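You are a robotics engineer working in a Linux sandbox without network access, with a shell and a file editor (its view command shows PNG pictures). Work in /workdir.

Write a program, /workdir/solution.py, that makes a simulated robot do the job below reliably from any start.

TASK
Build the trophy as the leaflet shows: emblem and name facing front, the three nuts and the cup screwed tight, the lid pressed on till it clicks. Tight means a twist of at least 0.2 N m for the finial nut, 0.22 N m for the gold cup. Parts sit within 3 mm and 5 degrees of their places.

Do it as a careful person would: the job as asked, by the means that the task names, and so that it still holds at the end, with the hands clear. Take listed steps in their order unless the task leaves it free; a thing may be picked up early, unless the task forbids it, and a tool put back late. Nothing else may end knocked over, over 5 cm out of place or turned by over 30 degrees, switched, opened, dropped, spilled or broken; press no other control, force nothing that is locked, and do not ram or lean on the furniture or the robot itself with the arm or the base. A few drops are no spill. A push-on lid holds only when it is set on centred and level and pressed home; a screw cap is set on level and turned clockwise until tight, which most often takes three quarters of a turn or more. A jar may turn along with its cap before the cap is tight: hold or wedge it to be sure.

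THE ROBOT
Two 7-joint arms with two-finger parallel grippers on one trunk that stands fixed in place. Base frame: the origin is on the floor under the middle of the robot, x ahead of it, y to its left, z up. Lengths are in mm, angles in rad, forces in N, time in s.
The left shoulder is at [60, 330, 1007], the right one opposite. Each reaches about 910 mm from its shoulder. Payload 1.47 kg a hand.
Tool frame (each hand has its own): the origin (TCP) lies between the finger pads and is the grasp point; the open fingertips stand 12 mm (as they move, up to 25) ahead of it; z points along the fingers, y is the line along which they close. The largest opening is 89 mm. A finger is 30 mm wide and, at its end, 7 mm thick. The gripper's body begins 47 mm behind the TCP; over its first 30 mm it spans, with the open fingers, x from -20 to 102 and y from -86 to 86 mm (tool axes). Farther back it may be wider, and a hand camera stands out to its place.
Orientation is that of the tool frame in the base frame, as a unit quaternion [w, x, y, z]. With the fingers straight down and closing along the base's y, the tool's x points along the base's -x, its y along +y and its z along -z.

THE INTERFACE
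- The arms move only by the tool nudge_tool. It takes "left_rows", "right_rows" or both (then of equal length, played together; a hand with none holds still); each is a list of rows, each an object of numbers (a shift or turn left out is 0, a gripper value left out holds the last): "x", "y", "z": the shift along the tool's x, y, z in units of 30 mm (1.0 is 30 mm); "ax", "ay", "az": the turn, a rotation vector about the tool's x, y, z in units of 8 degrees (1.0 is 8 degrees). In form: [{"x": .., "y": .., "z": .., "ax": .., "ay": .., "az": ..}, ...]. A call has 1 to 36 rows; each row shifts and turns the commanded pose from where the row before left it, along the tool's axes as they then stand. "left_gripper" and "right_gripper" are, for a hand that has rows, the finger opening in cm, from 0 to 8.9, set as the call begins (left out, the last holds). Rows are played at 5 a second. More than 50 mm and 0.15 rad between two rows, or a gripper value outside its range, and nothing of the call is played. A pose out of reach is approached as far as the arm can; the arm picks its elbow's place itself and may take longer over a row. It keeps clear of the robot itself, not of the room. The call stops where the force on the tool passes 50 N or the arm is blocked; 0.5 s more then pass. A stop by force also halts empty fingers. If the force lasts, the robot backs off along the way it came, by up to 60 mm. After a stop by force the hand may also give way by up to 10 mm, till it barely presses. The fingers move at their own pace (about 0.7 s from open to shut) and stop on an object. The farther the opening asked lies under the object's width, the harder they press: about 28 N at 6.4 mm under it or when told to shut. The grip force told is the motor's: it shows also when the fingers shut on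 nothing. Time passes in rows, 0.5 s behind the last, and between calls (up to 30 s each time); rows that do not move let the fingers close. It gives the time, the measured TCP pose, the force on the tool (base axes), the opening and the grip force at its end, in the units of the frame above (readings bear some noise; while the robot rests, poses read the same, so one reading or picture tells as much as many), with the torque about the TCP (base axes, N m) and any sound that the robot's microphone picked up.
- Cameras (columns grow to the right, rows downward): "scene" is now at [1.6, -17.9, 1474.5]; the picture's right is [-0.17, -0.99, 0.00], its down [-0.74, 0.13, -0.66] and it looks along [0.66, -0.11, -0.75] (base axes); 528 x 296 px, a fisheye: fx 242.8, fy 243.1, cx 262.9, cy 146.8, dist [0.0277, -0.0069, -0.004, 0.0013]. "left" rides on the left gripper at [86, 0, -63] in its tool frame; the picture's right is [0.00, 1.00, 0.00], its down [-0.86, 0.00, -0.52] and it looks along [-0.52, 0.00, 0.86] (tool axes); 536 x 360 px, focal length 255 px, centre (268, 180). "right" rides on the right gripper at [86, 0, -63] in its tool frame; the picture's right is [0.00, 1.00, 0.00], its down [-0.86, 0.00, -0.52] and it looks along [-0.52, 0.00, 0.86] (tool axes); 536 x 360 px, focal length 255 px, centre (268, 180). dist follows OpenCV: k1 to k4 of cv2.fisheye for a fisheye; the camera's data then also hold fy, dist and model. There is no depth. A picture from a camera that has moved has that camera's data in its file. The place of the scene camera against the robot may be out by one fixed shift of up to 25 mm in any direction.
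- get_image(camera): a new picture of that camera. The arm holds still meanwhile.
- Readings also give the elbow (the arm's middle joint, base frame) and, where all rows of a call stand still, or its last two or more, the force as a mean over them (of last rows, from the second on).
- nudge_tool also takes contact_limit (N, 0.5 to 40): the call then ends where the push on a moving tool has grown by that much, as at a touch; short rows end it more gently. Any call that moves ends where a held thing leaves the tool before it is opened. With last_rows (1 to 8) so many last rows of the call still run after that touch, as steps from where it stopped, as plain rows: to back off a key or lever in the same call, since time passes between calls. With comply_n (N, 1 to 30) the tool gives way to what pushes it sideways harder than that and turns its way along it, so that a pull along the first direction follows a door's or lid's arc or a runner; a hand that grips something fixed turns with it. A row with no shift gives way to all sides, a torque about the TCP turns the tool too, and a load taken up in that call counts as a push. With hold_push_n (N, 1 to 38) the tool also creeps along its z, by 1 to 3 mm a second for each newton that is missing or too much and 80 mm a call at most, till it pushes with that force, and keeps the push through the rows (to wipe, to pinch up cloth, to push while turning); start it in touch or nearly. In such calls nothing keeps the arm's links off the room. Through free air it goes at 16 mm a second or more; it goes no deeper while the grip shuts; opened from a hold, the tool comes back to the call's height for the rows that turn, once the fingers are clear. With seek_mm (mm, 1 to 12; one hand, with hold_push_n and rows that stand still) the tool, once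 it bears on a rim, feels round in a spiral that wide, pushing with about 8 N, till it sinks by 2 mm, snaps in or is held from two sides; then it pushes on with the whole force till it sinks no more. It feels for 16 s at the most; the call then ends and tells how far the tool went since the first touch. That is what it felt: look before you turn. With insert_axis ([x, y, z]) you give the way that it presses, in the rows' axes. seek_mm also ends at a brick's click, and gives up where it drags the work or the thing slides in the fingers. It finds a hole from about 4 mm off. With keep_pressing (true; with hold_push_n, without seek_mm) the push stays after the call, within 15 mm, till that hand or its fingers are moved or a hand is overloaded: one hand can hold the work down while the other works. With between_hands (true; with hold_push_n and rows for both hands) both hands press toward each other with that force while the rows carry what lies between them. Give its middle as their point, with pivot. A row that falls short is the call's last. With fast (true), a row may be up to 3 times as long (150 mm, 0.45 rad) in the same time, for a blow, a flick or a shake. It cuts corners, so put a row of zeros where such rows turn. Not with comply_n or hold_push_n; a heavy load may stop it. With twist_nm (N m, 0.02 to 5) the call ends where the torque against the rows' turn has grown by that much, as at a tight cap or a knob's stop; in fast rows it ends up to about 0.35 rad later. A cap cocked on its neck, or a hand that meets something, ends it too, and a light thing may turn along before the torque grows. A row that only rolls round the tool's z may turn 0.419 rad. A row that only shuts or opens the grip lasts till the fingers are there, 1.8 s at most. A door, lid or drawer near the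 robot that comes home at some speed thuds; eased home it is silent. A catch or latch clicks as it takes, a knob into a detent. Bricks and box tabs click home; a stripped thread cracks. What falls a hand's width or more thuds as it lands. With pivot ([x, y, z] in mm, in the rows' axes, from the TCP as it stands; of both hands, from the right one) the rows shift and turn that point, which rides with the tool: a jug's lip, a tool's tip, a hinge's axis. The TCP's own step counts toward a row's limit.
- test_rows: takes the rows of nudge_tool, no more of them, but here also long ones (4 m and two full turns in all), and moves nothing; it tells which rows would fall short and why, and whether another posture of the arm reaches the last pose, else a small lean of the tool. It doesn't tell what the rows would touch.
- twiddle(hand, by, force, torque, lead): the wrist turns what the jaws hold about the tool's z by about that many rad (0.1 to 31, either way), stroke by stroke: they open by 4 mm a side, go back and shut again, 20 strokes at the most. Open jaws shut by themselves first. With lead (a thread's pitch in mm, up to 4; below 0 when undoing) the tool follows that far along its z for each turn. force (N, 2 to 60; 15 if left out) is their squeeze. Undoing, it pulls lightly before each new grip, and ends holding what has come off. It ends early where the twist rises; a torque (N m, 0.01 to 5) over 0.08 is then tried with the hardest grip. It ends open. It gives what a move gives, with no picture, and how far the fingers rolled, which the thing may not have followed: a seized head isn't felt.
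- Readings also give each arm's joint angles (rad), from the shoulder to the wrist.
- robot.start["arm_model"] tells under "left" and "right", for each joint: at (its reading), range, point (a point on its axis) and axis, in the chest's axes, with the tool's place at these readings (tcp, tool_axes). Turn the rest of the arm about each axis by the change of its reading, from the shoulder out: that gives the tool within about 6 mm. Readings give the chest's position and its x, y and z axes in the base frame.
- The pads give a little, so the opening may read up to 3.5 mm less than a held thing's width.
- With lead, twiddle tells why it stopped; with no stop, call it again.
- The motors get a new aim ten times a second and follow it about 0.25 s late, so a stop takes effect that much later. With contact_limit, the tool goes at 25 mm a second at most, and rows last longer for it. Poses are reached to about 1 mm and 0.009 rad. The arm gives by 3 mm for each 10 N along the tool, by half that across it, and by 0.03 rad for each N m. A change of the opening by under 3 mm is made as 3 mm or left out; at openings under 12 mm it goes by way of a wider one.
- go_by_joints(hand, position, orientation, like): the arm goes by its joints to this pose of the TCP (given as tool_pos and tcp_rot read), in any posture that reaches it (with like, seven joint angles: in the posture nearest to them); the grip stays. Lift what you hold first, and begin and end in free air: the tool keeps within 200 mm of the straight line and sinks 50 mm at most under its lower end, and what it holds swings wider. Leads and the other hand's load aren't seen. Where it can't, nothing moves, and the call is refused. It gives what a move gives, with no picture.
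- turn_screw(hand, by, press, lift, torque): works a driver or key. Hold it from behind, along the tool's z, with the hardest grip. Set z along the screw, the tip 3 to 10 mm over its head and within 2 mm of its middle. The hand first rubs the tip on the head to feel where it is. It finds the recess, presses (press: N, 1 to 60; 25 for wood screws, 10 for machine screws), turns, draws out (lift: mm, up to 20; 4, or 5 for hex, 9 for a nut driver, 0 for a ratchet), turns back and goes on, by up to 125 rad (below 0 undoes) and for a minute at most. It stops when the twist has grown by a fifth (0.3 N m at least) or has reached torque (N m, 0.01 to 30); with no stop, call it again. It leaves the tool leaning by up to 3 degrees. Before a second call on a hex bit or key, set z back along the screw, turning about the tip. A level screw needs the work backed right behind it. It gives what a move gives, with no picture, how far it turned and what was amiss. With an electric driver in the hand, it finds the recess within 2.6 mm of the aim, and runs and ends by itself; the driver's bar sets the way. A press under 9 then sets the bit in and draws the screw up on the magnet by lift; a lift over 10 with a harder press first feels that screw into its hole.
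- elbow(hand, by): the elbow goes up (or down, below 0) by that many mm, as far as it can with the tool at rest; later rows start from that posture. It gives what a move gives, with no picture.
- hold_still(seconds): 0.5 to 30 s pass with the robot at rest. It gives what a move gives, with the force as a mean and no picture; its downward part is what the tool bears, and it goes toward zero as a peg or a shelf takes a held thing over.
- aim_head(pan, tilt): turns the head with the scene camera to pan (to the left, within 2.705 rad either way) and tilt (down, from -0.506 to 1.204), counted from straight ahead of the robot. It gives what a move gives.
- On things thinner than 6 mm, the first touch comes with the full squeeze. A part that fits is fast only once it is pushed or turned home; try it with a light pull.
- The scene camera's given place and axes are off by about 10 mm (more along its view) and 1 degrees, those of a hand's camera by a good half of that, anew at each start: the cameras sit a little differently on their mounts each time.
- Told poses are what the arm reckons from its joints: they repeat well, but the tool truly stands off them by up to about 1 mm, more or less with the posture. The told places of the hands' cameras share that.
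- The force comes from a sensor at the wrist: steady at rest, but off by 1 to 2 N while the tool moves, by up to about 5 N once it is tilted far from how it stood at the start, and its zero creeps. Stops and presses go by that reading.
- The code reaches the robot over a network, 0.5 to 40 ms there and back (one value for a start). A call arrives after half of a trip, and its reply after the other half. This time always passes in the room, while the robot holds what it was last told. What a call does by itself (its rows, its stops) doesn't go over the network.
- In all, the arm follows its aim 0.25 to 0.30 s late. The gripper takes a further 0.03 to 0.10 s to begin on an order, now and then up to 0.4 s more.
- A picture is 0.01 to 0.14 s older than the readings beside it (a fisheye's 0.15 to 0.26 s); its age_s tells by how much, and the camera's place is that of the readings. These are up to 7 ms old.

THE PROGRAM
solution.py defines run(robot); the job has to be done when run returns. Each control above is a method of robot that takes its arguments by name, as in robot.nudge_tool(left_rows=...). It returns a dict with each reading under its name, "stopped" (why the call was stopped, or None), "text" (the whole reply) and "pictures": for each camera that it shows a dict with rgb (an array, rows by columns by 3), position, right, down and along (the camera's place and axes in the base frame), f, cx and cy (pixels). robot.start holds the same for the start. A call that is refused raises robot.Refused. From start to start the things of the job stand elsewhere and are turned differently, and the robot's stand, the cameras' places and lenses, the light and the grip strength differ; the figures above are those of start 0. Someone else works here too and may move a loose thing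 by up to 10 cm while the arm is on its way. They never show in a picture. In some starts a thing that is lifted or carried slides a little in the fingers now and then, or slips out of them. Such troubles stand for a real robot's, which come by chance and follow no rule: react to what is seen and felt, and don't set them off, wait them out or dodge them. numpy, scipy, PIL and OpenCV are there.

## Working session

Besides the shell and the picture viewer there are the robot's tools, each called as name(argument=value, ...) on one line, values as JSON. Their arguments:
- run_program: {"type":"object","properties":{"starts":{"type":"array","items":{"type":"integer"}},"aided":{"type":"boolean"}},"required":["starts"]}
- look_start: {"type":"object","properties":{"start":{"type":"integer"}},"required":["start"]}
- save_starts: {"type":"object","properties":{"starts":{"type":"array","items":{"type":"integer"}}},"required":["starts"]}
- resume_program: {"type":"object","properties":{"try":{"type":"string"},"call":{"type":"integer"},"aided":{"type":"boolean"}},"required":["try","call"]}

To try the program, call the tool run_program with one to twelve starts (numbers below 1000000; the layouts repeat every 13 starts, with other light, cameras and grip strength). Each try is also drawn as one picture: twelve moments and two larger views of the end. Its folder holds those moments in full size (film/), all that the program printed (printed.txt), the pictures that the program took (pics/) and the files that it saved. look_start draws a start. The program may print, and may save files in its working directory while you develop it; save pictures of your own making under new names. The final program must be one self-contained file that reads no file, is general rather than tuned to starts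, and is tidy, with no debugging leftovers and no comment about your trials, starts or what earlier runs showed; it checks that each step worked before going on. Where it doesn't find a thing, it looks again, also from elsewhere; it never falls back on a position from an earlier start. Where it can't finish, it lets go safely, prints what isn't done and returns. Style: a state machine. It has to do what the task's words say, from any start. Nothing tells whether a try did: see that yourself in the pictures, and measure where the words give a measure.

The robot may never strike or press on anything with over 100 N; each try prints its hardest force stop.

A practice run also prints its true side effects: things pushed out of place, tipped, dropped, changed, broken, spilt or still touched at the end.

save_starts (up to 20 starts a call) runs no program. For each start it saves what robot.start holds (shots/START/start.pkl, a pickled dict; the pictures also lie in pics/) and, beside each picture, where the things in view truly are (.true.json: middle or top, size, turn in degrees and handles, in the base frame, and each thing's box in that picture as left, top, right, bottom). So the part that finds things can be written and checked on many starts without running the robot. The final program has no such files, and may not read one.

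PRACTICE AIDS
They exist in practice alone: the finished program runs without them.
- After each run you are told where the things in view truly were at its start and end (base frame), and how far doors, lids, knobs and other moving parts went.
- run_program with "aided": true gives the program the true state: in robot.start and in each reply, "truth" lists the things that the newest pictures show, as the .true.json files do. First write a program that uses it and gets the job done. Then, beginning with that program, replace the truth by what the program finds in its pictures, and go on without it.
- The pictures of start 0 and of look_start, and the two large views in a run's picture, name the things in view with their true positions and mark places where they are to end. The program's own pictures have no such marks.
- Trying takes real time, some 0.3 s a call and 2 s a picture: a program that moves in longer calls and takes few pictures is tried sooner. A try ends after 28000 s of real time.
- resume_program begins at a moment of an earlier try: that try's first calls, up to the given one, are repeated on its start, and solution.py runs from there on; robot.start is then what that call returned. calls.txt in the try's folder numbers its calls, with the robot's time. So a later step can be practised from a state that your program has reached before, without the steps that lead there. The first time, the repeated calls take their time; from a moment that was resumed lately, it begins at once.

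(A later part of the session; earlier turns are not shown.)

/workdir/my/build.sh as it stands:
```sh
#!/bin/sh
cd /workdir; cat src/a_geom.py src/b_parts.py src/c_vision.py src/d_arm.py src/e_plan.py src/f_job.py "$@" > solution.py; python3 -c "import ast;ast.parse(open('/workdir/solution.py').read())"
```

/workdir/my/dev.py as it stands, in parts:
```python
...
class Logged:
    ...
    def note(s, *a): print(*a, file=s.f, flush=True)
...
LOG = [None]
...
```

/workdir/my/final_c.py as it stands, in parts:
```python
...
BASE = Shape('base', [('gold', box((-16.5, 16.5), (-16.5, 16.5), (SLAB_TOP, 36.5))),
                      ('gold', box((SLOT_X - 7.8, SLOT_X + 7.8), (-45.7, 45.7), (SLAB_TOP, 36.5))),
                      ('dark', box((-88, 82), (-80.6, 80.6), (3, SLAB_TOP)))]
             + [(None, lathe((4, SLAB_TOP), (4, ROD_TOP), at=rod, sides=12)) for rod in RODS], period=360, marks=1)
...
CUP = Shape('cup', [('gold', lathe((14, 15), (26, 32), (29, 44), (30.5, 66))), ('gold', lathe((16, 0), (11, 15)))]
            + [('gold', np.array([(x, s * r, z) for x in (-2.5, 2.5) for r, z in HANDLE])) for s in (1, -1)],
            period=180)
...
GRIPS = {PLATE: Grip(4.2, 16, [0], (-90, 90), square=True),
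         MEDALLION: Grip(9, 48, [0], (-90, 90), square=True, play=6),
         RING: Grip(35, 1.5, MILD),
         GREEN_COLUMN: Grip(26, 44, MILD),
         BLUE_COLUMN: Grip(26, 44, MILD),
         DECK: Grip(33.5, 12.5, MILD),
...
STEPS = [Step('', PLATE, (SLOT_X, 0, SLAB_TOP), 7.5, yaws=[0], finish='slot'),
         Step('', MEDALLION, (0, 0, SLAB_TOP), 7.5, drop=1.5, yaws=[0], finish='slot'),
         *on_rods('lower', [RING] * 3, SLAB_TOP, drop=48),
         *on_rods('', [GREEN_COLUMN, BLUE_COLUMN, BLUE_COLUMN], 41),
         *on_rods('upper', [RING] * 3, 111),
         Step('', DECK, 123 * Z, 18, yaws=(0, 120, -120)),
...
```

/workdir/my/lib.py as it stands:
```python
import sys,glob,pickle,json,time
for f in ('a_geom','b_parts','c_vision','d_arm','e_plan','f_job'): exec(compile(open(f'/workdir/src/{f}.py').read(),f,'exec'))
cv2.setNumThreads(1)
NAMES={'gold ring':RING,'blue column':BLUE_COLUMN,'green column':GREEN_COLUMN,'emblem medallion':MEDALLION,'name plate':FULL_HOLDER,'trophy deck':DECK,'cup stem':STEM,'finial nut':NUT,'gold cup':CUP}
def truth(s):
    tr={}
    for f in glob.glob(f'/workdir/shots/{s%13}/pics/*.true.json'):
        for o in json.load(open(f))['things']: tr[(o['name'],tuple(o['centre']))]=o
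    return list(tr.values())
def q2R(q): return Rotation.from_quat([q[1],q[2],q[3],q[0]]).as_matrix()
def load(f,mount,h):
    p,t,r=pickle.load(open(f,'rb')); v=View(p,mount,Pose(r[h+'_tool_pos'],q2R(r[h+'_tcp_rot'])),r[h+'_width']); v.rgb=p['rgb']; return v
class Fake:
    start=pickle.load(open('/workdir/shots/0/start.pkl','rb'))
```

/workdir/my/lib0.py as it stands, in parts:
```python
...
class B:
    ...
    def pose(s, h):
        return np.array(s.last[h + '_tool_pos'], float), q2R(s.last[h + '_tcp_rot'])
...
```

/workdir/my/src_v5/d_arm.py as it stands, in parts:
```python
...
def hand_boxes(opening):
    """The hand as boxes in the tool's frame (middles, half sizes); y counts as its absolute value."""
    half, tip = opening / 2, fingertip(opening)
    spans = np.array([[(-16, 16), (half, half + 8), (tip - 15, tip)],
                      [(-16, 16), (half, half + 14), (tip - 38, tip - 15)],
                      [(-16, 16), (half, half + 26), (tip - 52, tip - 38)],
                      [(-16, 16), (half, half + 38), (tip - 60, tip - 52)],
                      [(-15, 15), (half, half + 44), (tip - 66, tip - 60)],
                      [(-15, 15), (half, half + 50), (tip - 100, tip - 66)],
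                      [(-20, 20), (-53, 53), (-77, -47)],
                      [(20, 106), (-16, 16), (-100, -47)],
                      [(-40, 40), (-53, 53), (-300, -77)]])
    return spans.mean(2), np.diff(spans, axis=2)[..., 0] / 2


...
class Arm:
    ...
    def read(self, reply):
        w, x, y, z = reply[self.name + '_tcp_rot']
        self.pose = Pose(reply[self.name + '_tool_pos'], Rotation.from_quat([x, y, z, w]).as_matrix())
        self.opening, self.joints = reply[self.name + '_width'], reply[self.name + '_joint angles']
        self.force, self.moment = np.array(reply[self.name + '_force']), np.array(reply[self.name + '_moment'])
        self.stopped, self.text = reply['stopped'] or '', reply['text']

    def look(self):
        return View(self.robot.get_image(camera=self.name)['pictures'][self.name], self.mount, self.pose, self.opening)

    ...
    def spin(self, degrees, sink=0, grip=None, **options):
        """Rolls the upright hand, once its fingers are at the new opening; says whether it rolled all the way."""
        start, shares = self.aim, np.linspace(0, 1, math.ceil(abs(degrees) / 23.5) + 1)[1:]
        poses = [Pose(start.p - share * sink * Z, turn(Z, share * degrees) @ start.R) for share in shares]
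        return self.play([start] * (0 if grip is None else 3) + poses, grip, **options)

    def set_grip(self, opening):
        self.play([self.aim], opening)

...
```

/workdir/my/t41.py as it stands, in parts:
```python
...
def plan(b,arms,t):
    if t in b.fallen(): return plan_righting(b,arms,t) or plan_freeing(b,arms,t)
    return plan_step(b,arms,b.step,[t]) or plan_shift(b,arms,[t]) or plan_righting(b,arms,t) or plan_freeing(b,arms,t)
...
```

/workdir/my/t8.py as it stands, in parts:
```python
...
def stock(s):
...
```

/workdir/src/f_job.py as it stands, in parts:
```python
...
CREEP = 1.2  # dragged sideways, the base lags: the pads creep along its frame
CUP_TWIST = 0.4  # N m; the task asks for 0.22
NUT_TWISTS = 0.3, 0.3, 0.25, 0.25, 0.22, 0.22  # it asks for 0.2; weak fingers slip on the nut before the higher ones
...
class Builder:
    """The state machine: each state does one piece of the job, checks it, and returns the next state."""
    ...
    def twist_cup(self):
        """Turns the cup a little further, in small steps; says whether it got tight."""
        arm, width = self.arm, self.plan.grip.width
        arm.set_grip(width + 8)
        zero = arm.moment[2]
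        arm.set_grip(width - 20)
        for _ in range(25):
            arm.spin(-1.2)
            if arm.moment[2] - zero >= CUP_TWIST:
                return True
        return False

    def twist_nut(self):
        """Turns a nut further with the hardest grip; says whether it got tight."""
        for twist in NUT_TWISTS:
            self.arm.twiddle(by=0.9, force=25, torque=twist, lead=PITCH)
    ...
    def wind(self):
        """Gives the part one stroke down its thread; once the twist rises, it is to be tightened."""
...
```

```bash
cd /workdir; python3 - <<'E'
def sub(path, a, b):
    s=open(path).read()
    assert s.count(a)==1,(path,a,s.count(a))
    open(path,'w').write(s.replace(a,b))
sub('src/d_arm.py',"""                      [(-40, 40), (-53, 53), (-300, -77)]])""","""                      [(-56, -40), (-30, 30), (-130, -88)],
                      [(-40, 40), (-53, 53), (-300, -77)]])""")
J='src/f_job.py'
sub(J,'''        """Turns the cup a little further, in small steps; says whether it got tight."""
        arm, width = self.arm, self.plan.grip.width
        arm.set_grip(width + 8)
        zero = arm.moment[2]
        arm.set_grip(width - 20)
        for _ in range(25):
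            arm.spin(-1.2)
            if arm.moment[2] - zero >= CUP_TWIST:
                return True
''','''        """Turns the cup a little further, in small steps; says whether it got tight.

        Once the twist rises, the hand also bears down, so that the trophy does not turn along on the table.
        """
        arm, width, twists = self.arm, self.plan.grip.width, [0]
        arm.set_grip(width + 8)
        zero, weight = arm.moment[2], arm.force[2]
        arm.set_grip(width - 20)
        for _ in range(25):
            arm.spin(-1.2, sink=2 if twists[-1] > 0.2 and arm.force[2] - weight < 8 else 0)
            twists.append(arm.moment[2] - zero)
            if twists[-1] >= CUP_TWIST or min(twists[-4:]) >= STEADY_CUP_TWIST:
                return True
''')
sub(J,"CUP_TWIST = 0.4  # N m; the task asks for 0.22","CUP_TWIST, STEADY_CUP_TWIST = 0.4, 0.27  # N m, in one reading and in four running; the task asks for 0.22")
E
cat > my/x135.py <<'E'

def run(robot):
    import types
    r = LOG[0] = Logged(robot); r.troubles = 0; b = Builder(r); arm = b.arm = b.arms[1]
    def tr(*names):
        arm.look(); r.note('   ', [(o['name'], o['centre'], o['yaw'], o['tilt']) for o in r.truth if o['name'] in names])
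    b.plan = types.SimpleNamespace(step=STEPS[17], grip=GRIPS[CUP])
    while not b.twist_cup():
        while b.wind() == b.wind: pass
    tr('trophy deck', 'name plate')
    for sink in 0, 2:
        arm.set_grip(68.8); arm.set_grip(40.8)
        for i in range(6): arm.spin(-1.2, sink=sink * (i in (1, 2)))
        tr('trophy deck', 'name plate')
    arm.set_grip(78)
E
my/build.sh my/dev.py my/x135.py; cd my; python3 - <<'E'
from t8 import *
print([round(t.pose.yaw) for s in (0,1,2,3,4,5,6,8,9,11) for t in stock(s) if t.shape is BASE])
E
grep -n "lib.examine\|lean_in_slot" fake.py | cut -c1-80
```

```text
[0, 0, 0, 0, 0, 0, 0, 0, 0, 0]
41:    lib.calibrate=cal; lib.survey=lambda *a:stock(n); lib.coverage=lambda *a:
```

resume_program(try="046_start135", call=501, aided=true)

```text
start 135: the program ran to its end; ended at 1066 s after 54 calls; force stops 0; side effects: none; picture: runs/050_start135/film.png
truly, at the start (base frame, mm): gold ring middle [603.0, 39.0, 746.0], turned -82.0 degrees; gold ring middle [629.0, 107.0, 746.0], turned -109.0 degrees; blue column middle [734.0, 136.0, 775.0], turned -103.0 degrees; gold ring middle [604.0, 183.0, 746.0], turned -89.0 degrees; gold ring middle [672.0, 173.0, 746.0], turned -83.0 degrees; blue column middle [745.0, 195.0, 775.0], turned -102.0 degrees; gold ring middle [616.0, 294.0, 746.0], turned -82.0 degrees; gold ring middle [614.0, 239.0, 746.0], turned -91.0 degrees; green column middle [739.0, 284.0, 775.0], turned -100.0 degrees; emblem medallion middle [698.0, 376.0, 768.0], turned -84.0 degrees; name plate middle [609.0, 385.0, 763.0], turned -110.0 degrees; trophy deck middle [782.0, -225.0, 774.0], turned -83.0 degrees; cup stem middle [628.0, -327.0, 753.0], turned -106.0 degrees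; green collar middle [607.0, -445.0, 745.0], turned -96.0 degrees; finial nut middle [598.0, -131.0, 753.0], turned -113.0 degrees; finial nut middle [652.0, -179.0, 753.0], turned -93.0 degrees
truly, at the end (base frame, mm): blue column middle [605.0, -104.0, 816.0], turned -89.0 degrees; blue column middle [606.0, -4.0, 816.0], turned -89.0 degrees; name plate middle [562.0, -53.0, 786.0], turned -91.0 degrees; trophy deck middle [635.0, -54.0, 897.0], turned -91.0 degrees; cup stem middle [635.0, -55.0, 900.0], turned -77.0 degrees; green collar middle [635.0, -54.0, 918.0], turned -52.0 degrees; finial nut middle [606.0, -3.0, 886.0], turned -110.0 degrees; finial nut middle [692.0, -55.0, 886.0], turned -97.0 degrees; finial nut middle [605.0, -104.0, 886.0], turned -10.0 degrees; gold cup middle [635.0, -54.0, 956.0], turned -7.0 degrees; cup lid middle [704.0, -424.0, 758.0], turned -68.0 degrees; trophy base middle [632.0, -54.0, 811.0], turned -91.0 degrees; plate holder middle [612.0, 385.0, 747.0], turned -110.0 degrees; leaflet middle [924.0, 329.0, 873.0], turned -99.0 degrees
```

```bash
cd /workdir; cat runs/050_start135/log.txt | grep -v -E "picture" | tail -n +27 | cut -c1-170; cd my; sed -i 's/lib.calibrate=cal;/lib.calibrate=cal; lib.lean_in_slot=lambda *a:0; Builder.withstands_pull=lambda s:True;/' fake.py; timeout 500 python3 fake.py
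```

```text
27 nu r rows=1 > [634.6, -53.2, 986.3] F [-0.5, 0.7, 0.0] Mz 0.03 w 60.8 t 1039.7 
== wind [0]  
28 nu r rows=7 twist=0.13 gripp=4.08 > [634.6, -53.8, 985.8] F [-0.8, -0.5, 0.9] Mz 0.03 w 60.8 t 1041.7 
29 nu r rows=12 gripp=7.78 > [635.0, -53.6, 1008.4] F [0.7, 0.3, -0.3] Mz 0.02 w 77.6 t 1045.0 
30 nu r rows=4 conta=5 > [634.2, -53.7, 986.4] F [0.7, 0.5, -0.1] Mz 0.02 w 77.6 t 1046.5 
31 nu r rows=11 twist=0.13 gripp=4.08 > [634.7, -53.8, 986.5] F [2.3, 1.9, 0.0] Mz -0.47 w 58.9 t 1048.2 stopped in row 6 (right hand): the torque grew by the amount aske
32 nu r rows=1 gripp=6.88 > [634.7, -53.9, 986.4] F [0.9, 0.5, 0.2] Mz 0.02 w 69.1 t 1049.2 
33 nu r rows=1 gripp=4.08 > [634.7, -53.8, 986.5] F [2.3, 2.2, 0.4] Mz -0.1 w 59.2 t 1050.2 
34 nu r rows=1 > [634.7, -53.8, 986.4] F [0.2, -0.5, 1.9] Mz 0.43 w 58.9 t 1050.9 
    [('name plate', [562.0, -53.0, 786.0], -91.0, 0), ('trophy deck', [635.0, -54.0, 897.0], -91.0, 0)]
36 nu r rows=1 gripp=6.88 > [634.6, -53.7, 986.4] F [0.6, 0.3, 0.0] Mz 0.02 w 69.1 t 1052.0 
37 nu r rows=1 gripp=4.08 > [634.7, -53.8, 986.5] F [2.6, 1.9, 0.0] Mz 0.0 w 58.9 t 1052.9 
38 nu r rows=1 > [634.7, -53.8, 986.4] F [-1.1, -1.5, 2.5] Mz 0.48 w 58.9 t 1053.7 
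39 nu r rows=1 > [634.6, -53.8, 986.3] F [1.9, 0.0, 0.9] Mz 0.79 w 58.9 t 1054.4 
40 nu r rows=1 > [634.6, -53.7, 986.3] F [0.1, -0.7, 0.2] Mz 0.87 w 58.9 t 1055.2 
41 nu r rows=1 > [634.6, -53.7, 986.2] F [2.3, 0.2, 1.2] Mz 0.84 w 59.2 t 1055.9 
42 nu r rows=1 > [634.6, -53.7, 986.1] F [0.1, -1.4, 2.3] Mz 1.06 w 59.2 t 1056.6 
43 nu r rows=1 > [634.4, -53.5, 986.1] F [0.3, -0.6, 0.8] Mz 1.06 w 59.2 t 1057.4 
    [('name plate', [562.0, -53.0, 786.0], -91.0, 0), ('trophy deck', [635.0, -54.0, 897.0], -91.0, 0)]
45 nu r rows=1 gripp=6.88 > [634.5, -53.6, 986.1] F [0.8, 0.5, 0.0] Mz 0.01 w 68.5 t 1058.4 
46 nu r rows=1 gripp=4.08 > [634.4, -53.5, 986.3] F [2.3, 1.5, 0.0] Mz 0.03 w 59.5 t 1059.6 
47 nu r rows=1 > [634.4, -53.5, 986.2] F [-0.5, -1.0, 0.8] Mz 0.73 w 59.5 t 1060.3 
48 nu r rows=1 > [634.2, -53.3, 986.1] F [-0.3, -1.0, 3.6] Mz 0.99 w 59.5 t 1061.1 
49 nu r rows=1 > [634.2, -53.0, 986.1] F [-0.4, -0.6, 4.5] Mz 0.94 w 60.0 t 1061.8 
50 nu r rows=1 > [634.3, -53.1, 986.0] F [-0.5, -1.0, 4.2] Mz 0.88 w 60.0 t 1062.6 
51 nu r rows=1 > [634.3, -53.1, 985.8] F [-0.6, -0.9, 4.0] Mz 0.84 w 60.5 t 1063.3 
52 nu r rows=1 > [634.2, -53.0, 985.6] F [-0.2, -0.6, 4.3] Mz 0.84 w 60.5 t 1064.1 
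    [('name plate', [562.0, -53.0, 786.0], -91.0, 0), ('trophy deck', [635.0, -54.0, 897.0], -91.0, 0)]
54 nu r rows=1 gripp=7.8 > [634.0, -53.1, 985.3] F [0.8, 0.5, 0.1] Mz 0.02 w 77.6 t 1065.5 
0 calls 435 rows 3199 cpu 11 *nut t0; *nut t0; *ring t0; *medallion t31; *cup t31 [('check_plate', '', -65), ('check_plate', '', -25), ('park', '', -30)]
1 calls 422 rows 3127 cpu 11 *ring t0; *nut t0; *blue column t0; *cup t8 [('check_plate', '', -65), ('check_plate', '', -25), ('park', '', -30)]
2 calls 407 rows 2971 cpu 11 *ring t0; *nut t0; *cup t24 [('check_plate', '', -65), ('check_plate', '', -25), ('park', '', -30)]
3 calls 435 rows 3189 cpu 11 *nut t0; *ring t0; *nut t0; *medallion t31; *cup t31 [('check_plate', '', -65), ('check_plate', '', -25), ('park', '', -30)]
4 calls 405 rows 3003 cpu 13 *nut t0; *blue column t0; *cup t48 [('check_plate', '', -65), ('check_plate', '', -25), ('park', '', -30)]
5 calls 421 rows 3110 cpu 11 *nut t0; *ring t0; *nut t0; *cup t43 [('check_plate', '', -65), ('check_plate', '', -25), ('park', '', -30)]
6 calls 407 rows 2999 cpu 14 *nut t0; *ring t0; *cup t24 [('check_plate', '', -65), ('check_plate', '', -25), ('park', '', -30)]
8 calls 408 rows 3040 cpu 12 *ring t0; *nut t0; *cup t15 [('check_plate', '', -65), ('check_plate', '', -25), ('park', '', -30)]
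9 calls 439 rows 3277 cpu 12 *nut t0; *nut t0; *nut t31; *ring t0; *cup t24 [('check_plate', '', -65), ('check_plate', '', -25), ('park', '', -30)]
11 calls 422 rows 3169 cpu 12 *nut t0; *nut t0; *ring t0; *cup t48 [('check_plate', '', -65), ('check_plate', '', -25), ('park', '', -30)]
```

```bash
cd /workdir && ls && ls src my | head -120 && cat my/build.sh && wc -l src/*.py
```

```text
my
pics
runs
shots
solution.py
src
start0
my:
build.sh
byc.py
c.sh
c_old.py
cal0.pkl
calib0.py
cals.pkl
cp.py
cr.py
cup.py
dev.py
dims.pkl
dims.py
dims2.py
dims3.py
dims4.py
drop.py
drops.py
e30.py
e31.py
e32.py
e40.py
e41.py
e42.py
e43.py
e44.py
ed.py
ends.py
fake.py
final_a.py
final_b.py
final_c.py
fing.py
fing2.py
geo.py
h1.py
half.py
lib.py
lib0.py
meas.py
nut.py
pl.py
probe.py
pv.py
q.py
s128.pkl
scenes.png
seg.py
show.py
sq.py
src_v1
src_v2
src_v3
src_v4
src_v5
stock0.pkl
stock1.pkl
stock11.pkl
stock2.pkl
stock3.pkl
stock4.pkl
stock5.pkl
stock6.pkl
stock8.pkl
stock9.pkl
sum.sh
t1.py
t10.py
t11.py
t12.py
t13.py
t14.py
t15.py
t16.py
t17.py
t18.py
t19.py
t2.py
t20.out
t20.py
t3.py
t30.py
t31.py
t32.py
t4.py
t40.py
t41.py
t5.py
t6.py
t7.py
t8.py
t9.py
tr.py
v.png
v2.png
vs.py
vt.py
x.py
x1.py
x10.py
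x128.py
x135.py
x2.py
x3.py
x4.py
x5.py
x6.py
x7.py
x8.py
x9.py
y.py
y2.py
z.py

src:
a_geom.py
b_parts.py
c_vision.py
d_arm.py
#!/bin/sh
cd /workdir; cat src/a_geom.py src/b_parts.py src/c_vision.py src/d_arm.py src/e_plan.py src/f_job.py "$@" > solution.py; python3 -c "import ast;ast.parse(open('/workdir/solution.py').read())"
   99 src/a_geom.py
  107 src/b_parts.py
  518 src/c_vision.py
  227 src/d_arm.py
  524 src/e_plan.py
  569 src/f_job.py
 2044 total
```

```bash
cd /workdir && cat src/f_job.py
```

```text
# ---------------------------------------------------------------- the job

# Views for the left hand, as (place, azimuth, tilt); the right hand takes their mirror images.
SURVEY = [((720, 400, 1010), 5, 31), ((720, 140, 1010), -15, 25), ((640, 230, 930), -85, 12),
          ((640, 260, 930), 70, 12), ((780, 280, 930), 0, 34), ((690, 300, 930), 0, 0)]
SEARCH = [((620, 520, 960), 0, 10), ((770, 470, 950), 20, 34), ((590, 300, 960), 0, 0), ((590, 130, 950), -30, 0),
          ((760, 120, 950), -40, 34), ((580, 40, 930), -80, 10)]
HOPS = [(0, 0), (1.2, 0), (-1.2, 0), (0, 0), (0, 1.4), (0, -1.4), (1.2, 1.4), (1.2, -1.4), (-1.2, -1.4), (-1.2, 1.4),
        (2.4, 0), (-2.4, 0), (0, 3), (0, -3), (0, 4.6), (0, -4.6)]
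PITCH = 1.25
CREEP = 1.2  # dragged sideways, the base lags: the pads creep along its frame
CUP_TWIST, STEADY_CUP_TWIST = 0.4, 0.27  # N m, in one reading and in four running; the task asks for 0.22
NUT_TWISTS = 0.3, 0.3, 0.25, 0.25, 0.22, 0.22  # it asks for 0.2; weak fingers slip on the nut before the higher ones
LID_PUSH = 44  # N
TIPPED = 11  # degrees: as far as the slot lets the name plate lean
PLATE_VIEW = Pose((-105, 0, 50), pointing(0, 42))  # the tool, from the plate's foot: to look at it,
PLATE_ENDS = Pose(30 * Z, pointing(0, 65)) @ Pose((7 - fingertip(80)) * Z)  # and to hold it by its ends
MOST_DETOURS, MOST_STROKES = 24, 16  # for one step
MOST_TOUCHES = 4  # to the finished trophy


class Builder:
    """The state machine: each state does one piece of the job, checks it, and returns the next state."""

    def __init__(self, robot):
        self.robot, self.bench = robot, Bench()
        self.arms = Arm(robot, 'left'), Arm(robot, 'right')
        self.arm = self.arms[0]  # the one at work; the other one rests
        self.plan = None
        self.fastened = False  # the part that has been left at its seat needs nothing more
        self.located_by = None  # the arm whose camera last placed the base
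        self.fresh = False  # nothing has been moved since the last survey
        self.plate_lean = None
        self.detours = self.searches = self.strokes = 0

    def run(self):
        state = self.ready
        while state:
            try:
                state = state()
            except (Trouble, self.robot.Refused) as trouble:
                print('Setback:', trouble)
                self.detours += 1
                if isinstance(trouble, Slip):
                    state = self.lose
                else:
                    state = self.recover if self.detours <= MOST_DETOURS else self.give_up

    # ------------------------------------------------------------ moving and looking

    def use(self, arm):
        if arm is not self.arm:
            self.travel(self.arm.rest)
            self.arm = arm
        return arm

    def travel(self, goal, opening=None):
        arm = self.arm
        if arm.contorted and not arm.load:
            self.straighten()
        rise, rest = self.bench.route(arm, goal, opening or arm.opening)
        if opening and rise:
            arm.follow(rise)
            rise = []
        arm.follow(rise + rest, opening)

    def straighten(self):
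        """Takes the arm up high and into its usual posture."""
        arm = self.arm
        high = Pose((*arm.aim.p[:2], self.bench.table + 380), arm.aim.R)
        arm.play([arm.within_reach(pose) for pose in arm.line(high, 25)])
        arm.go_by_joints(arm.rest.shifted(100 * Z))

    def look_from(self, pose):
        """A picture from this pose, or from as near above it as there is room."""
        obstacles = self.bench.obstacles()
        poses = (self.arm.within_reach(pose.shifted(lift * Z)) for lift in range(0, 300, 15))
        self.travel(next((p for p in poses if clearance(p, 89, obstacles) > 20), self.arm.rest), 89)
        return self.arm.look()

    def locate(self):
        """Places the base anew, by a look from above it. Returns that view."""
        arm, bench = self.arm, self.bench
        base, *parts = bench.trophy + bench.on_seat
        top = max(thing.skin[:, 2].max() for thing in [base] + parts)
        guide = next((part for part in parts if part.shape is DECK), base)
        covers = bench.solids(part for part in parts if part is not guide and part.middle[2] > guide.pose.p[2])
        for aside in 0, -50, 50:
            view = self.look_from(Pose((*base.pose.p[:2], top + 60), pointing(arm.radial(base.pose.p) + aside, 17)))
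            trial = Thing(guide.shape, guide.pose)
            (share, seen), = fit([view], [trial], [freedom(x=5, y=5, rz=4 * (guide is base))], (10, 6, 3, 2), covers)
            if share > 0.45 and seen > 40:
                break
        else:
            raise Trouble(f'the {guide.shape.name} is not where it was')
        if guide is base:
            base.pose = trial.pose
        else:
            shift = (trial.pose.p - base.pose.p) * (1, 1, 0)
            bench.deck_shift = shift / max(flat(shift), 1)
            base.pose = base.pose.shifted(shift - bench.deck_shift)
        self.located_by = arm
        return view

    def look_at_seat(self):
        """Places the base anew. Returns that view, and the part at its seat, turned as the view shows it."""
        view = self.locate()
        part, = self.bench.on_seat
        if part.shape is CUP:
            blinds = {view: view.hidden()}
            part = max(all_ways_round(part, 5), key=lambda cup: coverage(cup, blinds))
        return view, part

    def seek(self, spot):
        """Takes a close look at a spot from three sides; says whether one of the missing things is there."""
        bench = self.bench
        arm = self.use(min(self.arms, key=lambda a: flat(spot - a.shoulder) - 60 * (a is self.arm)))
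        axes = [pointing(arm.radial(spot) + aside, tilt) for aside, tilt in ((-115, 0), (0, 8), (115, 0))]
        if azimuth_of(arm.aim) > arm.radial(spot):
            axes.reverse()
        views = [self.look_from(Pose(spot - R @ (-13, 0, 100), R)) for R in axes]
        least = 0.55 if spot[0] < bench.depth(spot[1]) else 0.7  # the leaflet bears pictures of the parts
        thing = examine(views, spot, bench.lacking(), bench.known, bench.table, least)
        found = thing is not None and bench.add(thing)
        if not found:
            bench.dead_ends.append(spot)
        return found

    def check_zone(self, view, zone):
        if not self.fresh and strays(view, zone, self.bench.solids()):
            raise Trouble('something has been put in the way')

    def check_hold(self):
        """Looks whether a tall part has swung round in the fingers, and if so, takes over how it sits now."""
        arm, seen = self.arm, self.arm.held
        if seen.shape.height > 30 and seen.shape not in (DECK, LID):
            (share, _), = fit([arm.look()], [seen], [freedom(x=3, z=3, ry=4, axes=arm.pose.R)], spans=(10, 6, 3, 2))
            if share > 0.7 and np.linalg.norm(rotvec(seen.pose.R.T @ arm.held.pose.R)) > math.radians(5):
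                arm.load.pose = arm.pose.inverse @ seen.pose
                return False
        return True

    def above_place(self):
        arm = self.arm
        return (arm.pose @ (arm.load.pose if arm.load else self.plan.hold)).p[2] - self.plan.place.p[2]

    def over_place(self, height):
        """The tool's pose that holds the part at this height above its place."""
        return (self.plan.place @ self.arm.load.pose.inverse).shifted(height * Z)

    def find_slot(self, entry, drop):
        """Lets the held part down into a slot; where it meets the rim, it tries again a little to the side."""
        arm, rim = self.arm, entry
        for offset in HOPS:
            arm.settle(self.over_place(rim + 4).shifted(self.plan.place.R @ (*offset, 0)), within=0.4)
            arm.lower(rim + 4 - drop + 2 * (not drop), 4, 1)
            if self.above_place() < rim - 3.5:
                return True
            rim = max(rim, self.above_place())
            arm.nudge(4 * Z)
        return False

    def withstands_pull(self):
        """Pulls lightly on the gripped part; says whether it is fast."""
        arm, height = self.arm, self.arm.pose.p[2]
        arm.nudge(7 * Z)
        fast = arm.pose.p[2] < height + 1.5
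        if fast:
            arm.nudge(-5.5 * Z)
        return fast

    def twist_cup(self):
        """Turns the cup a little further, in small steps; says whether it got tight.

        Once the twist rises, the hand also bears down, so that the trophy does not turn along on the table.
        """
        arm, width, twists = self.arm, self.plan.grip.width, [0]
        arm.set_grip(width + 8)
        zero, weight = arm.moment[2], arm.force[2]
        arm.set_grip(width - 20)
        for _ in range(25):
            arm.spin(-1.2, sink=2 if twists[-1] > 0.2 and arm.force[2] - weight < 8 else 0)
            twists.append(arm.moment[2] - zero)
            if twists[-1] >= CUP_TWIST or min(twists[-4:]) >= STEADY_CUP_TWIST:
                return True
        return False

    def twist_nut(self):
        """Turns a nut further with the hardest grip; says whether it got tight."""
        for twist in NUT_TWISTS:
            self.arm.twiddle(by=0.9, force=25, torque=twist, lead=PITCH)
            if 'torque asked for' in self.arm.stopped:
                if twist == NUT_TWISTS[-1]:  # and as much more as the fingers carry
                    self.arm.twiddle(by=0.5, force=25, torque=NUT_TWISTS[0], lead=PITCH)
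                return True
        return False

    def let_go(self, opening, lift):
        arm = self.arm
        if arm.load:
            self.bench.last_held[arm.load.shape], arm.load = arm.held.pose, None
        arm.set_grip(opening)
        arm.move(arm.within_reach(arm.aim.shifted(lift * Z)))

    # ------------------------------------------------------------ states: finding out what to do

    def ready(self):
        for arm in self.arms:
            arm.go_by_joints(arm.rest)
        return self.take_stock

    def take_stock(self):
        """Looks over the table with both hands' cameras, and from more places while something is missing."""
        bench, views = self.bench, []
        for stations in SURVEY, SEARCH:
            for arm in sorted(self.arms, key=lambda a: a is not self.arm):
                self.use(arm)
                views += [self.look_from(Pose((x, y * arm.side, z), pointing(azimuth * arm.side, tilt)))
                          for (x, y, z), azimuth, tilt in stations]
                if not arm.mount.known:
                    own = [view for view in views if view.mount is arm.mount]
                    bench.table = calibrate(own, bench.table) or bench.table
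            if all(arm.mount.known for arm in self.arms):
                bench.review(views)
            if bench.base and bench.lacking():
                spots = clues(views, bench.known, bench.resting_places())
                for spot in sorted(spots, key=lambda s: sum(flat(s - other) < 20 for other in bench.dead_ends))[:4]:
                    if bench.lacking() and all(flat(spot - thing.middle) > 15 for thing in bench.fallen()):
                        self.seek(spot)
            if not bench.lacking():
                break
        if bench.base is None:
            raise Trouble('the base is not to be seen')
        self.fresh, self.located_by = True, None
        return self.inspect

    def inspect(self):
        """Looks at the trophy; a step counts as done when its part is seen at its seat."""
        bench, step = self.bench, self.bench.step
        bench.seated = bench.seated and step.shape in bench.missing()
        if bench.seated:
            view, part = self.look_at_seat()
            if not shows([view], part, least=1.15 - 0.15 * self.fastened):
                if not self.fresh:
                    raise Trouble(f'the {step.name} is not to be seen at its seat')
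                bench.seated = self.fastened
        if bench.seated and not self.fastened and step.finish in ('screw', 'press'):
            return self.regrip
        if bench.seated:
            print('Fitted:', step.name)
            bench.fitted.append(step)
            self.detours = self.searches = 0
        bench.seated = self.fastened = False
        return self.check_plate if bench.complete else self.choose

    def choose(self):
        """Decides what comes next: to stand up what has fallen, make room, bring the base near, or fit a part."""
        bench, arms, step = self.bench, self.arms, self.bench.step
        bench.passing = []
        if self.detours > MOST_DETOURS:
            return self.give_up
        for thing in bench.fallen():
            self.plan = plan_righting(bench, arms, thing) or plan_freeing(bench, arms, thing)
            if self.plan:
                return self.fetch
        if not bench.base_placed:
            self.plan = plan_shift(bench, arms, bench.in_the_way())
            return self.fetch if self.plan else self.drag
        spares = [thing for thing in bench.spares(step.shape) if thing not in bench.fallen()]
        wedged = [thing for thing in bench.fallen() if thing.bottom > bench.table + SLAB_TOP - 1]
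        if wedged or not spares:
            self.searches += 1
            if self.searches > 3:
                print(f'A {wedged[0].shape.name} lies on the trophy where the fingers cannot get at it.' if wedged
                      else f'The {step.name} is not to be found, or cannot be taken where it lies.')
                return self.give_up
            return self.take_stock
        self.plan = (plan_step(bench, arms, step, spares) or plan_shift(bench, arms, spares)
                     or plan_righting(bench, arms, spares[0]) or plan_freeing(bench, arms, spares[0]))
        if not self.plan:
            raise Trouble(f'there is no way to take the {step.name}')
        if self.plan.step and self.located_by is not self.use(self.plan.arm):
            self.locate()
        return self.fetch

    # ------------------------------------------------------------ states: handling

    def drag(self):
        """Draws the base to the work place by the frame of its slot."""
        arm, bench = self.use(self.arms[1]), self.bench
        self.check_zone(self.locate(), bench.sweep())
        base = bench.base
        tool = base.pose @ Pose((SLOT_X, 0, SLAB_TOP + 1 + fingertip(15)), pointing(-90))
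        self.travel(tool.shifted(25 * Z), 32)
        if not shows([arm.look()], base):
            raise Trouble('the base has been moved')
        tool = base.pose @ Pose((SLOT_X, 0, SLAB_TOP + 1 + fingertip(15)), pointing(-90))
        arm.move(tool.shifted(20 * Z))
        arm.lower(20, 6, 4)
        if arm.pose.p[2] > tool.p[2] + 3:
            raise Trouble('the fingers met something above the slot')
        arm.set_grip(5)
        if abs(arm.opening - 14) > 4:
            raise Trouble('the fingers missed the slot')
        hold = arm.pose.inverse @ base.pose
        goal = upright(base.pose.p + (WORK - base.pose.p) * (1, CREEP, 0)) @ hold.inverse
        self.fresh = False
        if arm.play(arm.line(goal, 6)):
            for _ in range(2):
                arm.nudge(np.clip(goal.p - arm.pose.p, -6, 6) * (1, 1, 0))
        arm.nudge(arm.pose.p - arm.aim.p)
        moved = arm.pose @ hold
        base.pose = upright(base.pose.p + (moved.p - base.pose.p) * (1, 1 / CREEP, 0), moved.yaw)
        self.let_go(32, 25)
        self.detours += 1
        bench.drags += 1
        self.locate()
        return self.choose

    def fetch(self):
        """Takes the planned thing off the table."""
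        plan, bench = self.plan, self.bench
        arm, thing, grip = self.use(plan.arm), plan.thing, plan.grip
        self.travel(plan.tool.shifted(PICK_HOVER * Z), grip.opening)
        view = arm.look()
        if not bench.confirm([view], thing):
            raise Trouble(f'the {thing.shape.name} is not where it was')
        self.check_zone(view, bench.zone(thing.middle, thing.shape.radius + 45))
        tool, self.fresh = plan.tool, False
        arm.move(tool.shifted(40 * Z))
        arm.lower(arm.pose.p[2] - tool.p[2], 5, 5)
        if arm.pose.p[2] > tool.p[2] + 3:
            raise Trouble(f'the fingers met something on their way down to the {thing.shape.name}')
        arm.set_grip(grip.width - 8)
        if abs(arm.opening - grip.width) > 2.8:
            raise Trouble(f'the fingers missed the {thing.shape.name}')
        hold = arm.pose.inverse @ plan.part
        hold = Pose((hold.p[0], plan.hold.p[1], hold.p[2]), plan.hold.R if grip.square else hold.R)
        arm.take(Thing(thing.shape, hold))
        bench.forget(thing)
        arm.move(arm.aim.shifted(40 * Z))
        return self.offer if plan.step else self.set_down

    def set_down(self):
        """Puts the held part on the table, and looks how it has come to rest."""
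        arm = self.arm
        self.detours += 1
        self.travel(self.over_place(PICK_HOVER))
        self.check_hold()
        arm.move(self.over_place(25))
        if not arm.lower(35, 4, 3) or self.above_place() > 12:
            raise Trouble(f'the {arm.load.shape.name} did not come to rest')
        thing, = self.bench.passing = [arm.held]
        self.let_go(self.plan.grip.opening, PICK_HOVER)
        if not self.seek(thing.middle):
            raise Trouble(f'the {thing.shape.name} is not where it was set down')
        return self.choose

    def offer(self):
        """Brings the held part over its seat."""
        plan, step = self.plan, self.plan.step
        plan.place = self.bench.seat(step, min(step.yaws, key=lambda yaw: abs(wrap(
            yaw + self.bench.base.pose.yaw - plan.place.yaw))))
        self.travel(self.over_place(step.entry + SEAT_HOVER))
        if not self.check_hold():
            raise Trouble(f'the {step.name} has slid in the fingers')
        self.arm.settle(self.over_place(step.entry + 8))
        finishes = {'slot': self.slot_in, 'slide': self.slide_on, 'screw': self.start_thread, 'press': self.press}
        return finishes[step.finish]

    def leave_on_seat(self):
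        step, grip = self.plan.step, self.plan.grip
        self.bench.seated = self.fastened = True
        self.let_go(grip.width + grip.play, step.entry + SEAT_HOVER - self.above_place())
        return self.inspect

    def slot_in(self):
        step = self.plan.step
        if not self.find_slot(step.entry, step.drop):
            raise Trouble(f'the {step.name} does not go into its slot')
        return self.leave_on_seat

    def slide_on(self):
        """Lets the part down over its rod, feeling for the way where it meets the rod's end."""
        arm, step = self.arm, self.plan.step
        if arm.lower(16, 5, 1.5):
            arm.play([arm.aim], hold_push_n=8, seek_mm=4, insert_axis=(arm.aim.R.T @ -Z).tolist())
        if self.above_place() > step.entry - 5:
            raise Trouble(f'the {step.name} does not go on')
        for _ in range(4):
            before = self.above_place()
            if before < step.drop + 2:
                break
            arm.nudge(0.3 * arm.force * (1, 1, 0) + 1.5 * Z)
            arm.lower(before - step.drop + 1.5 + 2 * (not step.drop), 6, 3)
            if self.above_place() > before - 1:
                break
        return self.leave_on_seat

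    def start_thread(self):
        """Sets the part on its thread and turns it till a light pull shows that the thread has taken."""
        arm, step = self.arm, self.plan.step
        for offset in [(0, 0)] + [2.2 * turn(Z, angle)[:2, 0] for angle in (0, 180, 90, 270)]:
            if flat(offset):
                arm.settle(self.over_place(step.entry + 8).shifted((*offset, 0)))
            arm.lower(17, 4, 1)
            arm.nudge(-1.5 * Z)
            stroke = min(azimuth_of(arm.aim) - arm.azimuths(arm.aim.p)[0], 280)
            arm.spin(-stroke, stroke / 360 * PITCH)
            if self.withstands_pull():
                arm.load, self.bench.seated, self.strokes = None, True, 0
                return self.wind
            arm.spin(stroke)
        raise Trouble(f'the thread of the {step.name} does not take')

    def wind(self):
        """Gives the part one stroke down its thread; once the twist rises, it is to be tightened."""
        arm, step, grip = self.arm, self.plan.step, self.plan.grip
        self.strokes += 1
        if self.strokes > MOST_STROKES:
            raise Trouble(f'the {step.name} does not get tight')
        start, (least, most) = arm.aim, arm.azimuths(arm.aim.p)
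        end = most - 195 if step.shape is CUP else least + 2
        if step.shape is not CUP:
            arm.spin(most - 4 - azimuth_of(start), grip=grip.width + 8)
        elif azimuth_of(start) < end + 10:  # the fingers go back half a turn, over its handles
            back = [Pose(start.p + 22 * Z, turn(Z, angle) @ start.R) for angle in np.linspace(0, 180, 9)]
            arm.play([start] * 3 + back, grip.width + grip.play)
            if arm.lower(22, 5, 5.5):
                raise Trouble('the fingers do not get down beside the cup')
        stroke = azimuth_of(arm.aim) - end
        return self.wind if arm.spin(-stroke, stroke / 360 * PITCH, grip.width - 20, twist_nm=0.13) else self.tighten

    def tighten(self):
        """Turns the part on till the wrist feels the twist that is asked for, and checks that it is down."""
        step, grip = self.plan.step, self.plan.grip
        if not (self.twist_cup() if step.shape is CUP else self.twist_nut()):
            return self.wind
        height = self.above_place()
        self.let_go(grip.width + grip.play, step.entry + SEAT_HOVER)
        if height > 4:
            raise Trouble(f'the {step.name} has stuck above its seat')
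        self.fastened = True
        return self.inspect

    def press(self):
        """Sets the lid on and presses it straight down till it clicks."""
        arm = self.arm
        weight = arm.force * 1
        arm.lower(17, 5, 1)
        touch = arm.aim
        while not self.fastened and arm.force[2] - weight[2] < LID_PUSH and touch.p[2] - arm.aim.p[2] < 45:
            arm.nudge(0.3 * (arm.force - weight) * (1, 1, 0) - 4 * Z)
            self.fastened = 'snap' in arm.text or 'click' in arm.text
        arm.play(arm.line(Pose((*touch.p[:2], arm.pose.p[2]), touch.R), 12))
        if not self.fastened:
            raise Trouble('the lid does not click')
        return self.leave_on_seat

    def regrip(self):
        """Takes hold again of a part that sits at its seat and is not yet fastened; a loose one is set on anew."""
        plan, bench = self.plan, self.bench
        arm, grip = self.use(plan.arm), plan.grip
        _, part = self.look_at_seat()
        azimuth = wrap(part.pose.yaw + 90 - 30, 180) + 30 if part.shape is CUP else -120
        tool = arm.within_reach(grip.tool(part.pose.shifted(2 * Z), azimuth, 0))
        if part.shape is LID:
            tool = (plan.place @ plan.hold.inverse).shifted(2 * Z)
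        self.travel(tool.shifted(20 * Z), grip.width + grip.play)
        self.fresh = False
        if arm.lower(20, 5, 4):
            raise Trouble(f'the fingers do not get down beside the {plan.step.name}')
        arm.set_grip(grip.width - 8)
        bench.seated = abs(arm.opening - grip.width) < 4
        if not bench.seated:
            raise Trouble(f'the {plan.step.name} is not at its seat')
        if self.withstands_pull():
            self.strokes = 0
            return self.leave_on_seat if part.shape is LID else self.wind
        arm.take(Thing(part.shape, plan.hold))
        bench.seated = False
        raise Trouble(f'the {plan.step.name} lay loose on its seat')

    # ------------------------------------------------------------ states: mending and ending

    def check_plate(self):
        """Looks whether a jolt has tipped the name plate in its slot."""
        arm = self.use(self.arms[1])
        if self.located_by is not arm:
            self.locate()
        seat = self.bench.seat(STEPS[0])
        if flat(arm.aim.p - seat(PLATE_VIEW.p)) > 10:
            self.travel(seat @ PLATE_VIEW, 89)
        arm.move(seat @ PLATE_VIEW)  # the wrist bends further here than it may in travel
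        self.plate_lean = lean_in_slot(arm.look(), seat)
        if abs(self.plate_lean) < TIPPED / 2:
            return self.park
        self.detours += 1
        return self.right_plate if self.detours <= MOST_TOUCHES else self.give_up

    def right_plate(self):
        """Takes the name plate by its ends, from under the deck's edge, and rocks it upright on its foot."""
        arm, seat = self.arm, self.bench.seat(STEPS[0])
        tool = seat @ Pose(R=turn(Y, math.copysign(TIPPED, self.plate_lean))) @ PLATE_ENDS
        arm.settle(tool @ Pose(-35 * Z))
        if arm.play(arm.line(tool, 4), contact_limit=5):
            arm.set_grip(76)
            arm.move(seat @ PLATE_ENDS)
        return self.back_off

    def back_off(self):
        """Opens the hand and, if it is under the deck's edge, draws it out."""
        arm = self.arm
        arm.set_grip(89)
        if tilt_of(arm.aim.R) > tilt_of(PLATE_VIEW.R) + 6:
            arm.follow([arm.aim @ Pose(-35 * Z), self.bench.seat(STEPS[0]) @ PLATE_VIEW])
        return self.check_plate

    def lose(self):
        """Opens the hand that a part has slipped from. Just over its seat, the part may have dropped onto that."""
        plan = self.plan
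        self.bench.seated = bool(plan.step) and flat(self.arm.held.pose.p - plan.place.p) < 15
        self.let_go(plan.grip.width + plan.grip.play, 10)
        return self.take_stock

    def recover(self):
        """Takes a held part back to where it was; with empty hands, looks at everything anew."""
        arm, bench, plan = self.arm, self.bench, self.plan
        if bench.complete:
            return self.back_off if self.detours <= MOST_TOUCHES else self.give_up
        if plan:
            bench.failures.append(plan.stance)
        if arm.load:
            if flat(arm.held.pose.p - plan.place.p) < 30:
                clear = plan.step.entry + SEAT_HOVER if plan.step else PICK_HOVER
                arm.move(arm.aim.shifted(max(clear - self.above_place(), 0) * Z))
            if arm.contorted:
                self.straighten()
            tried = flat(plan.place.p - plan.part.p) < 1
            plan.place = tried and spot_for(bench, self.arms, plan) or plan.part
            plan.step, self.located_by = None, None
            return self.set_down
        arm.set_grip(max(arm.opening + 10, plan.grip.width + plan.grip.play if plan else 0))
        if plan:
            bench.doubt(plan.thing)
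        return self.take_stock

    def park(self):
        self.travel(self.arm.rest)
        print('The trophy is built.')

    def give_up(self):
        """Lets go where nothing falls far, and tells what is left."""
        arm = self.arm
        left = [step.name for step in STEPS[len(self.bench.fitted):]]
        print('Not done:', ', '.join(left) or 'making sure that the name plate stands upright')
        try:
            if arm.load:
                arm.lower(arm.held.pose.p[2] - self.bench.table + 5, 4, 5)
                self.let_go(arm.opening + 12, PICK_HOVER)
            self.travel(arm.rest)
        except (Trouble, self.robot.Refused) as trouble:
            print('The hand stays where it is:', trouble)


def run(robot):
    Builder(robot).run()
```

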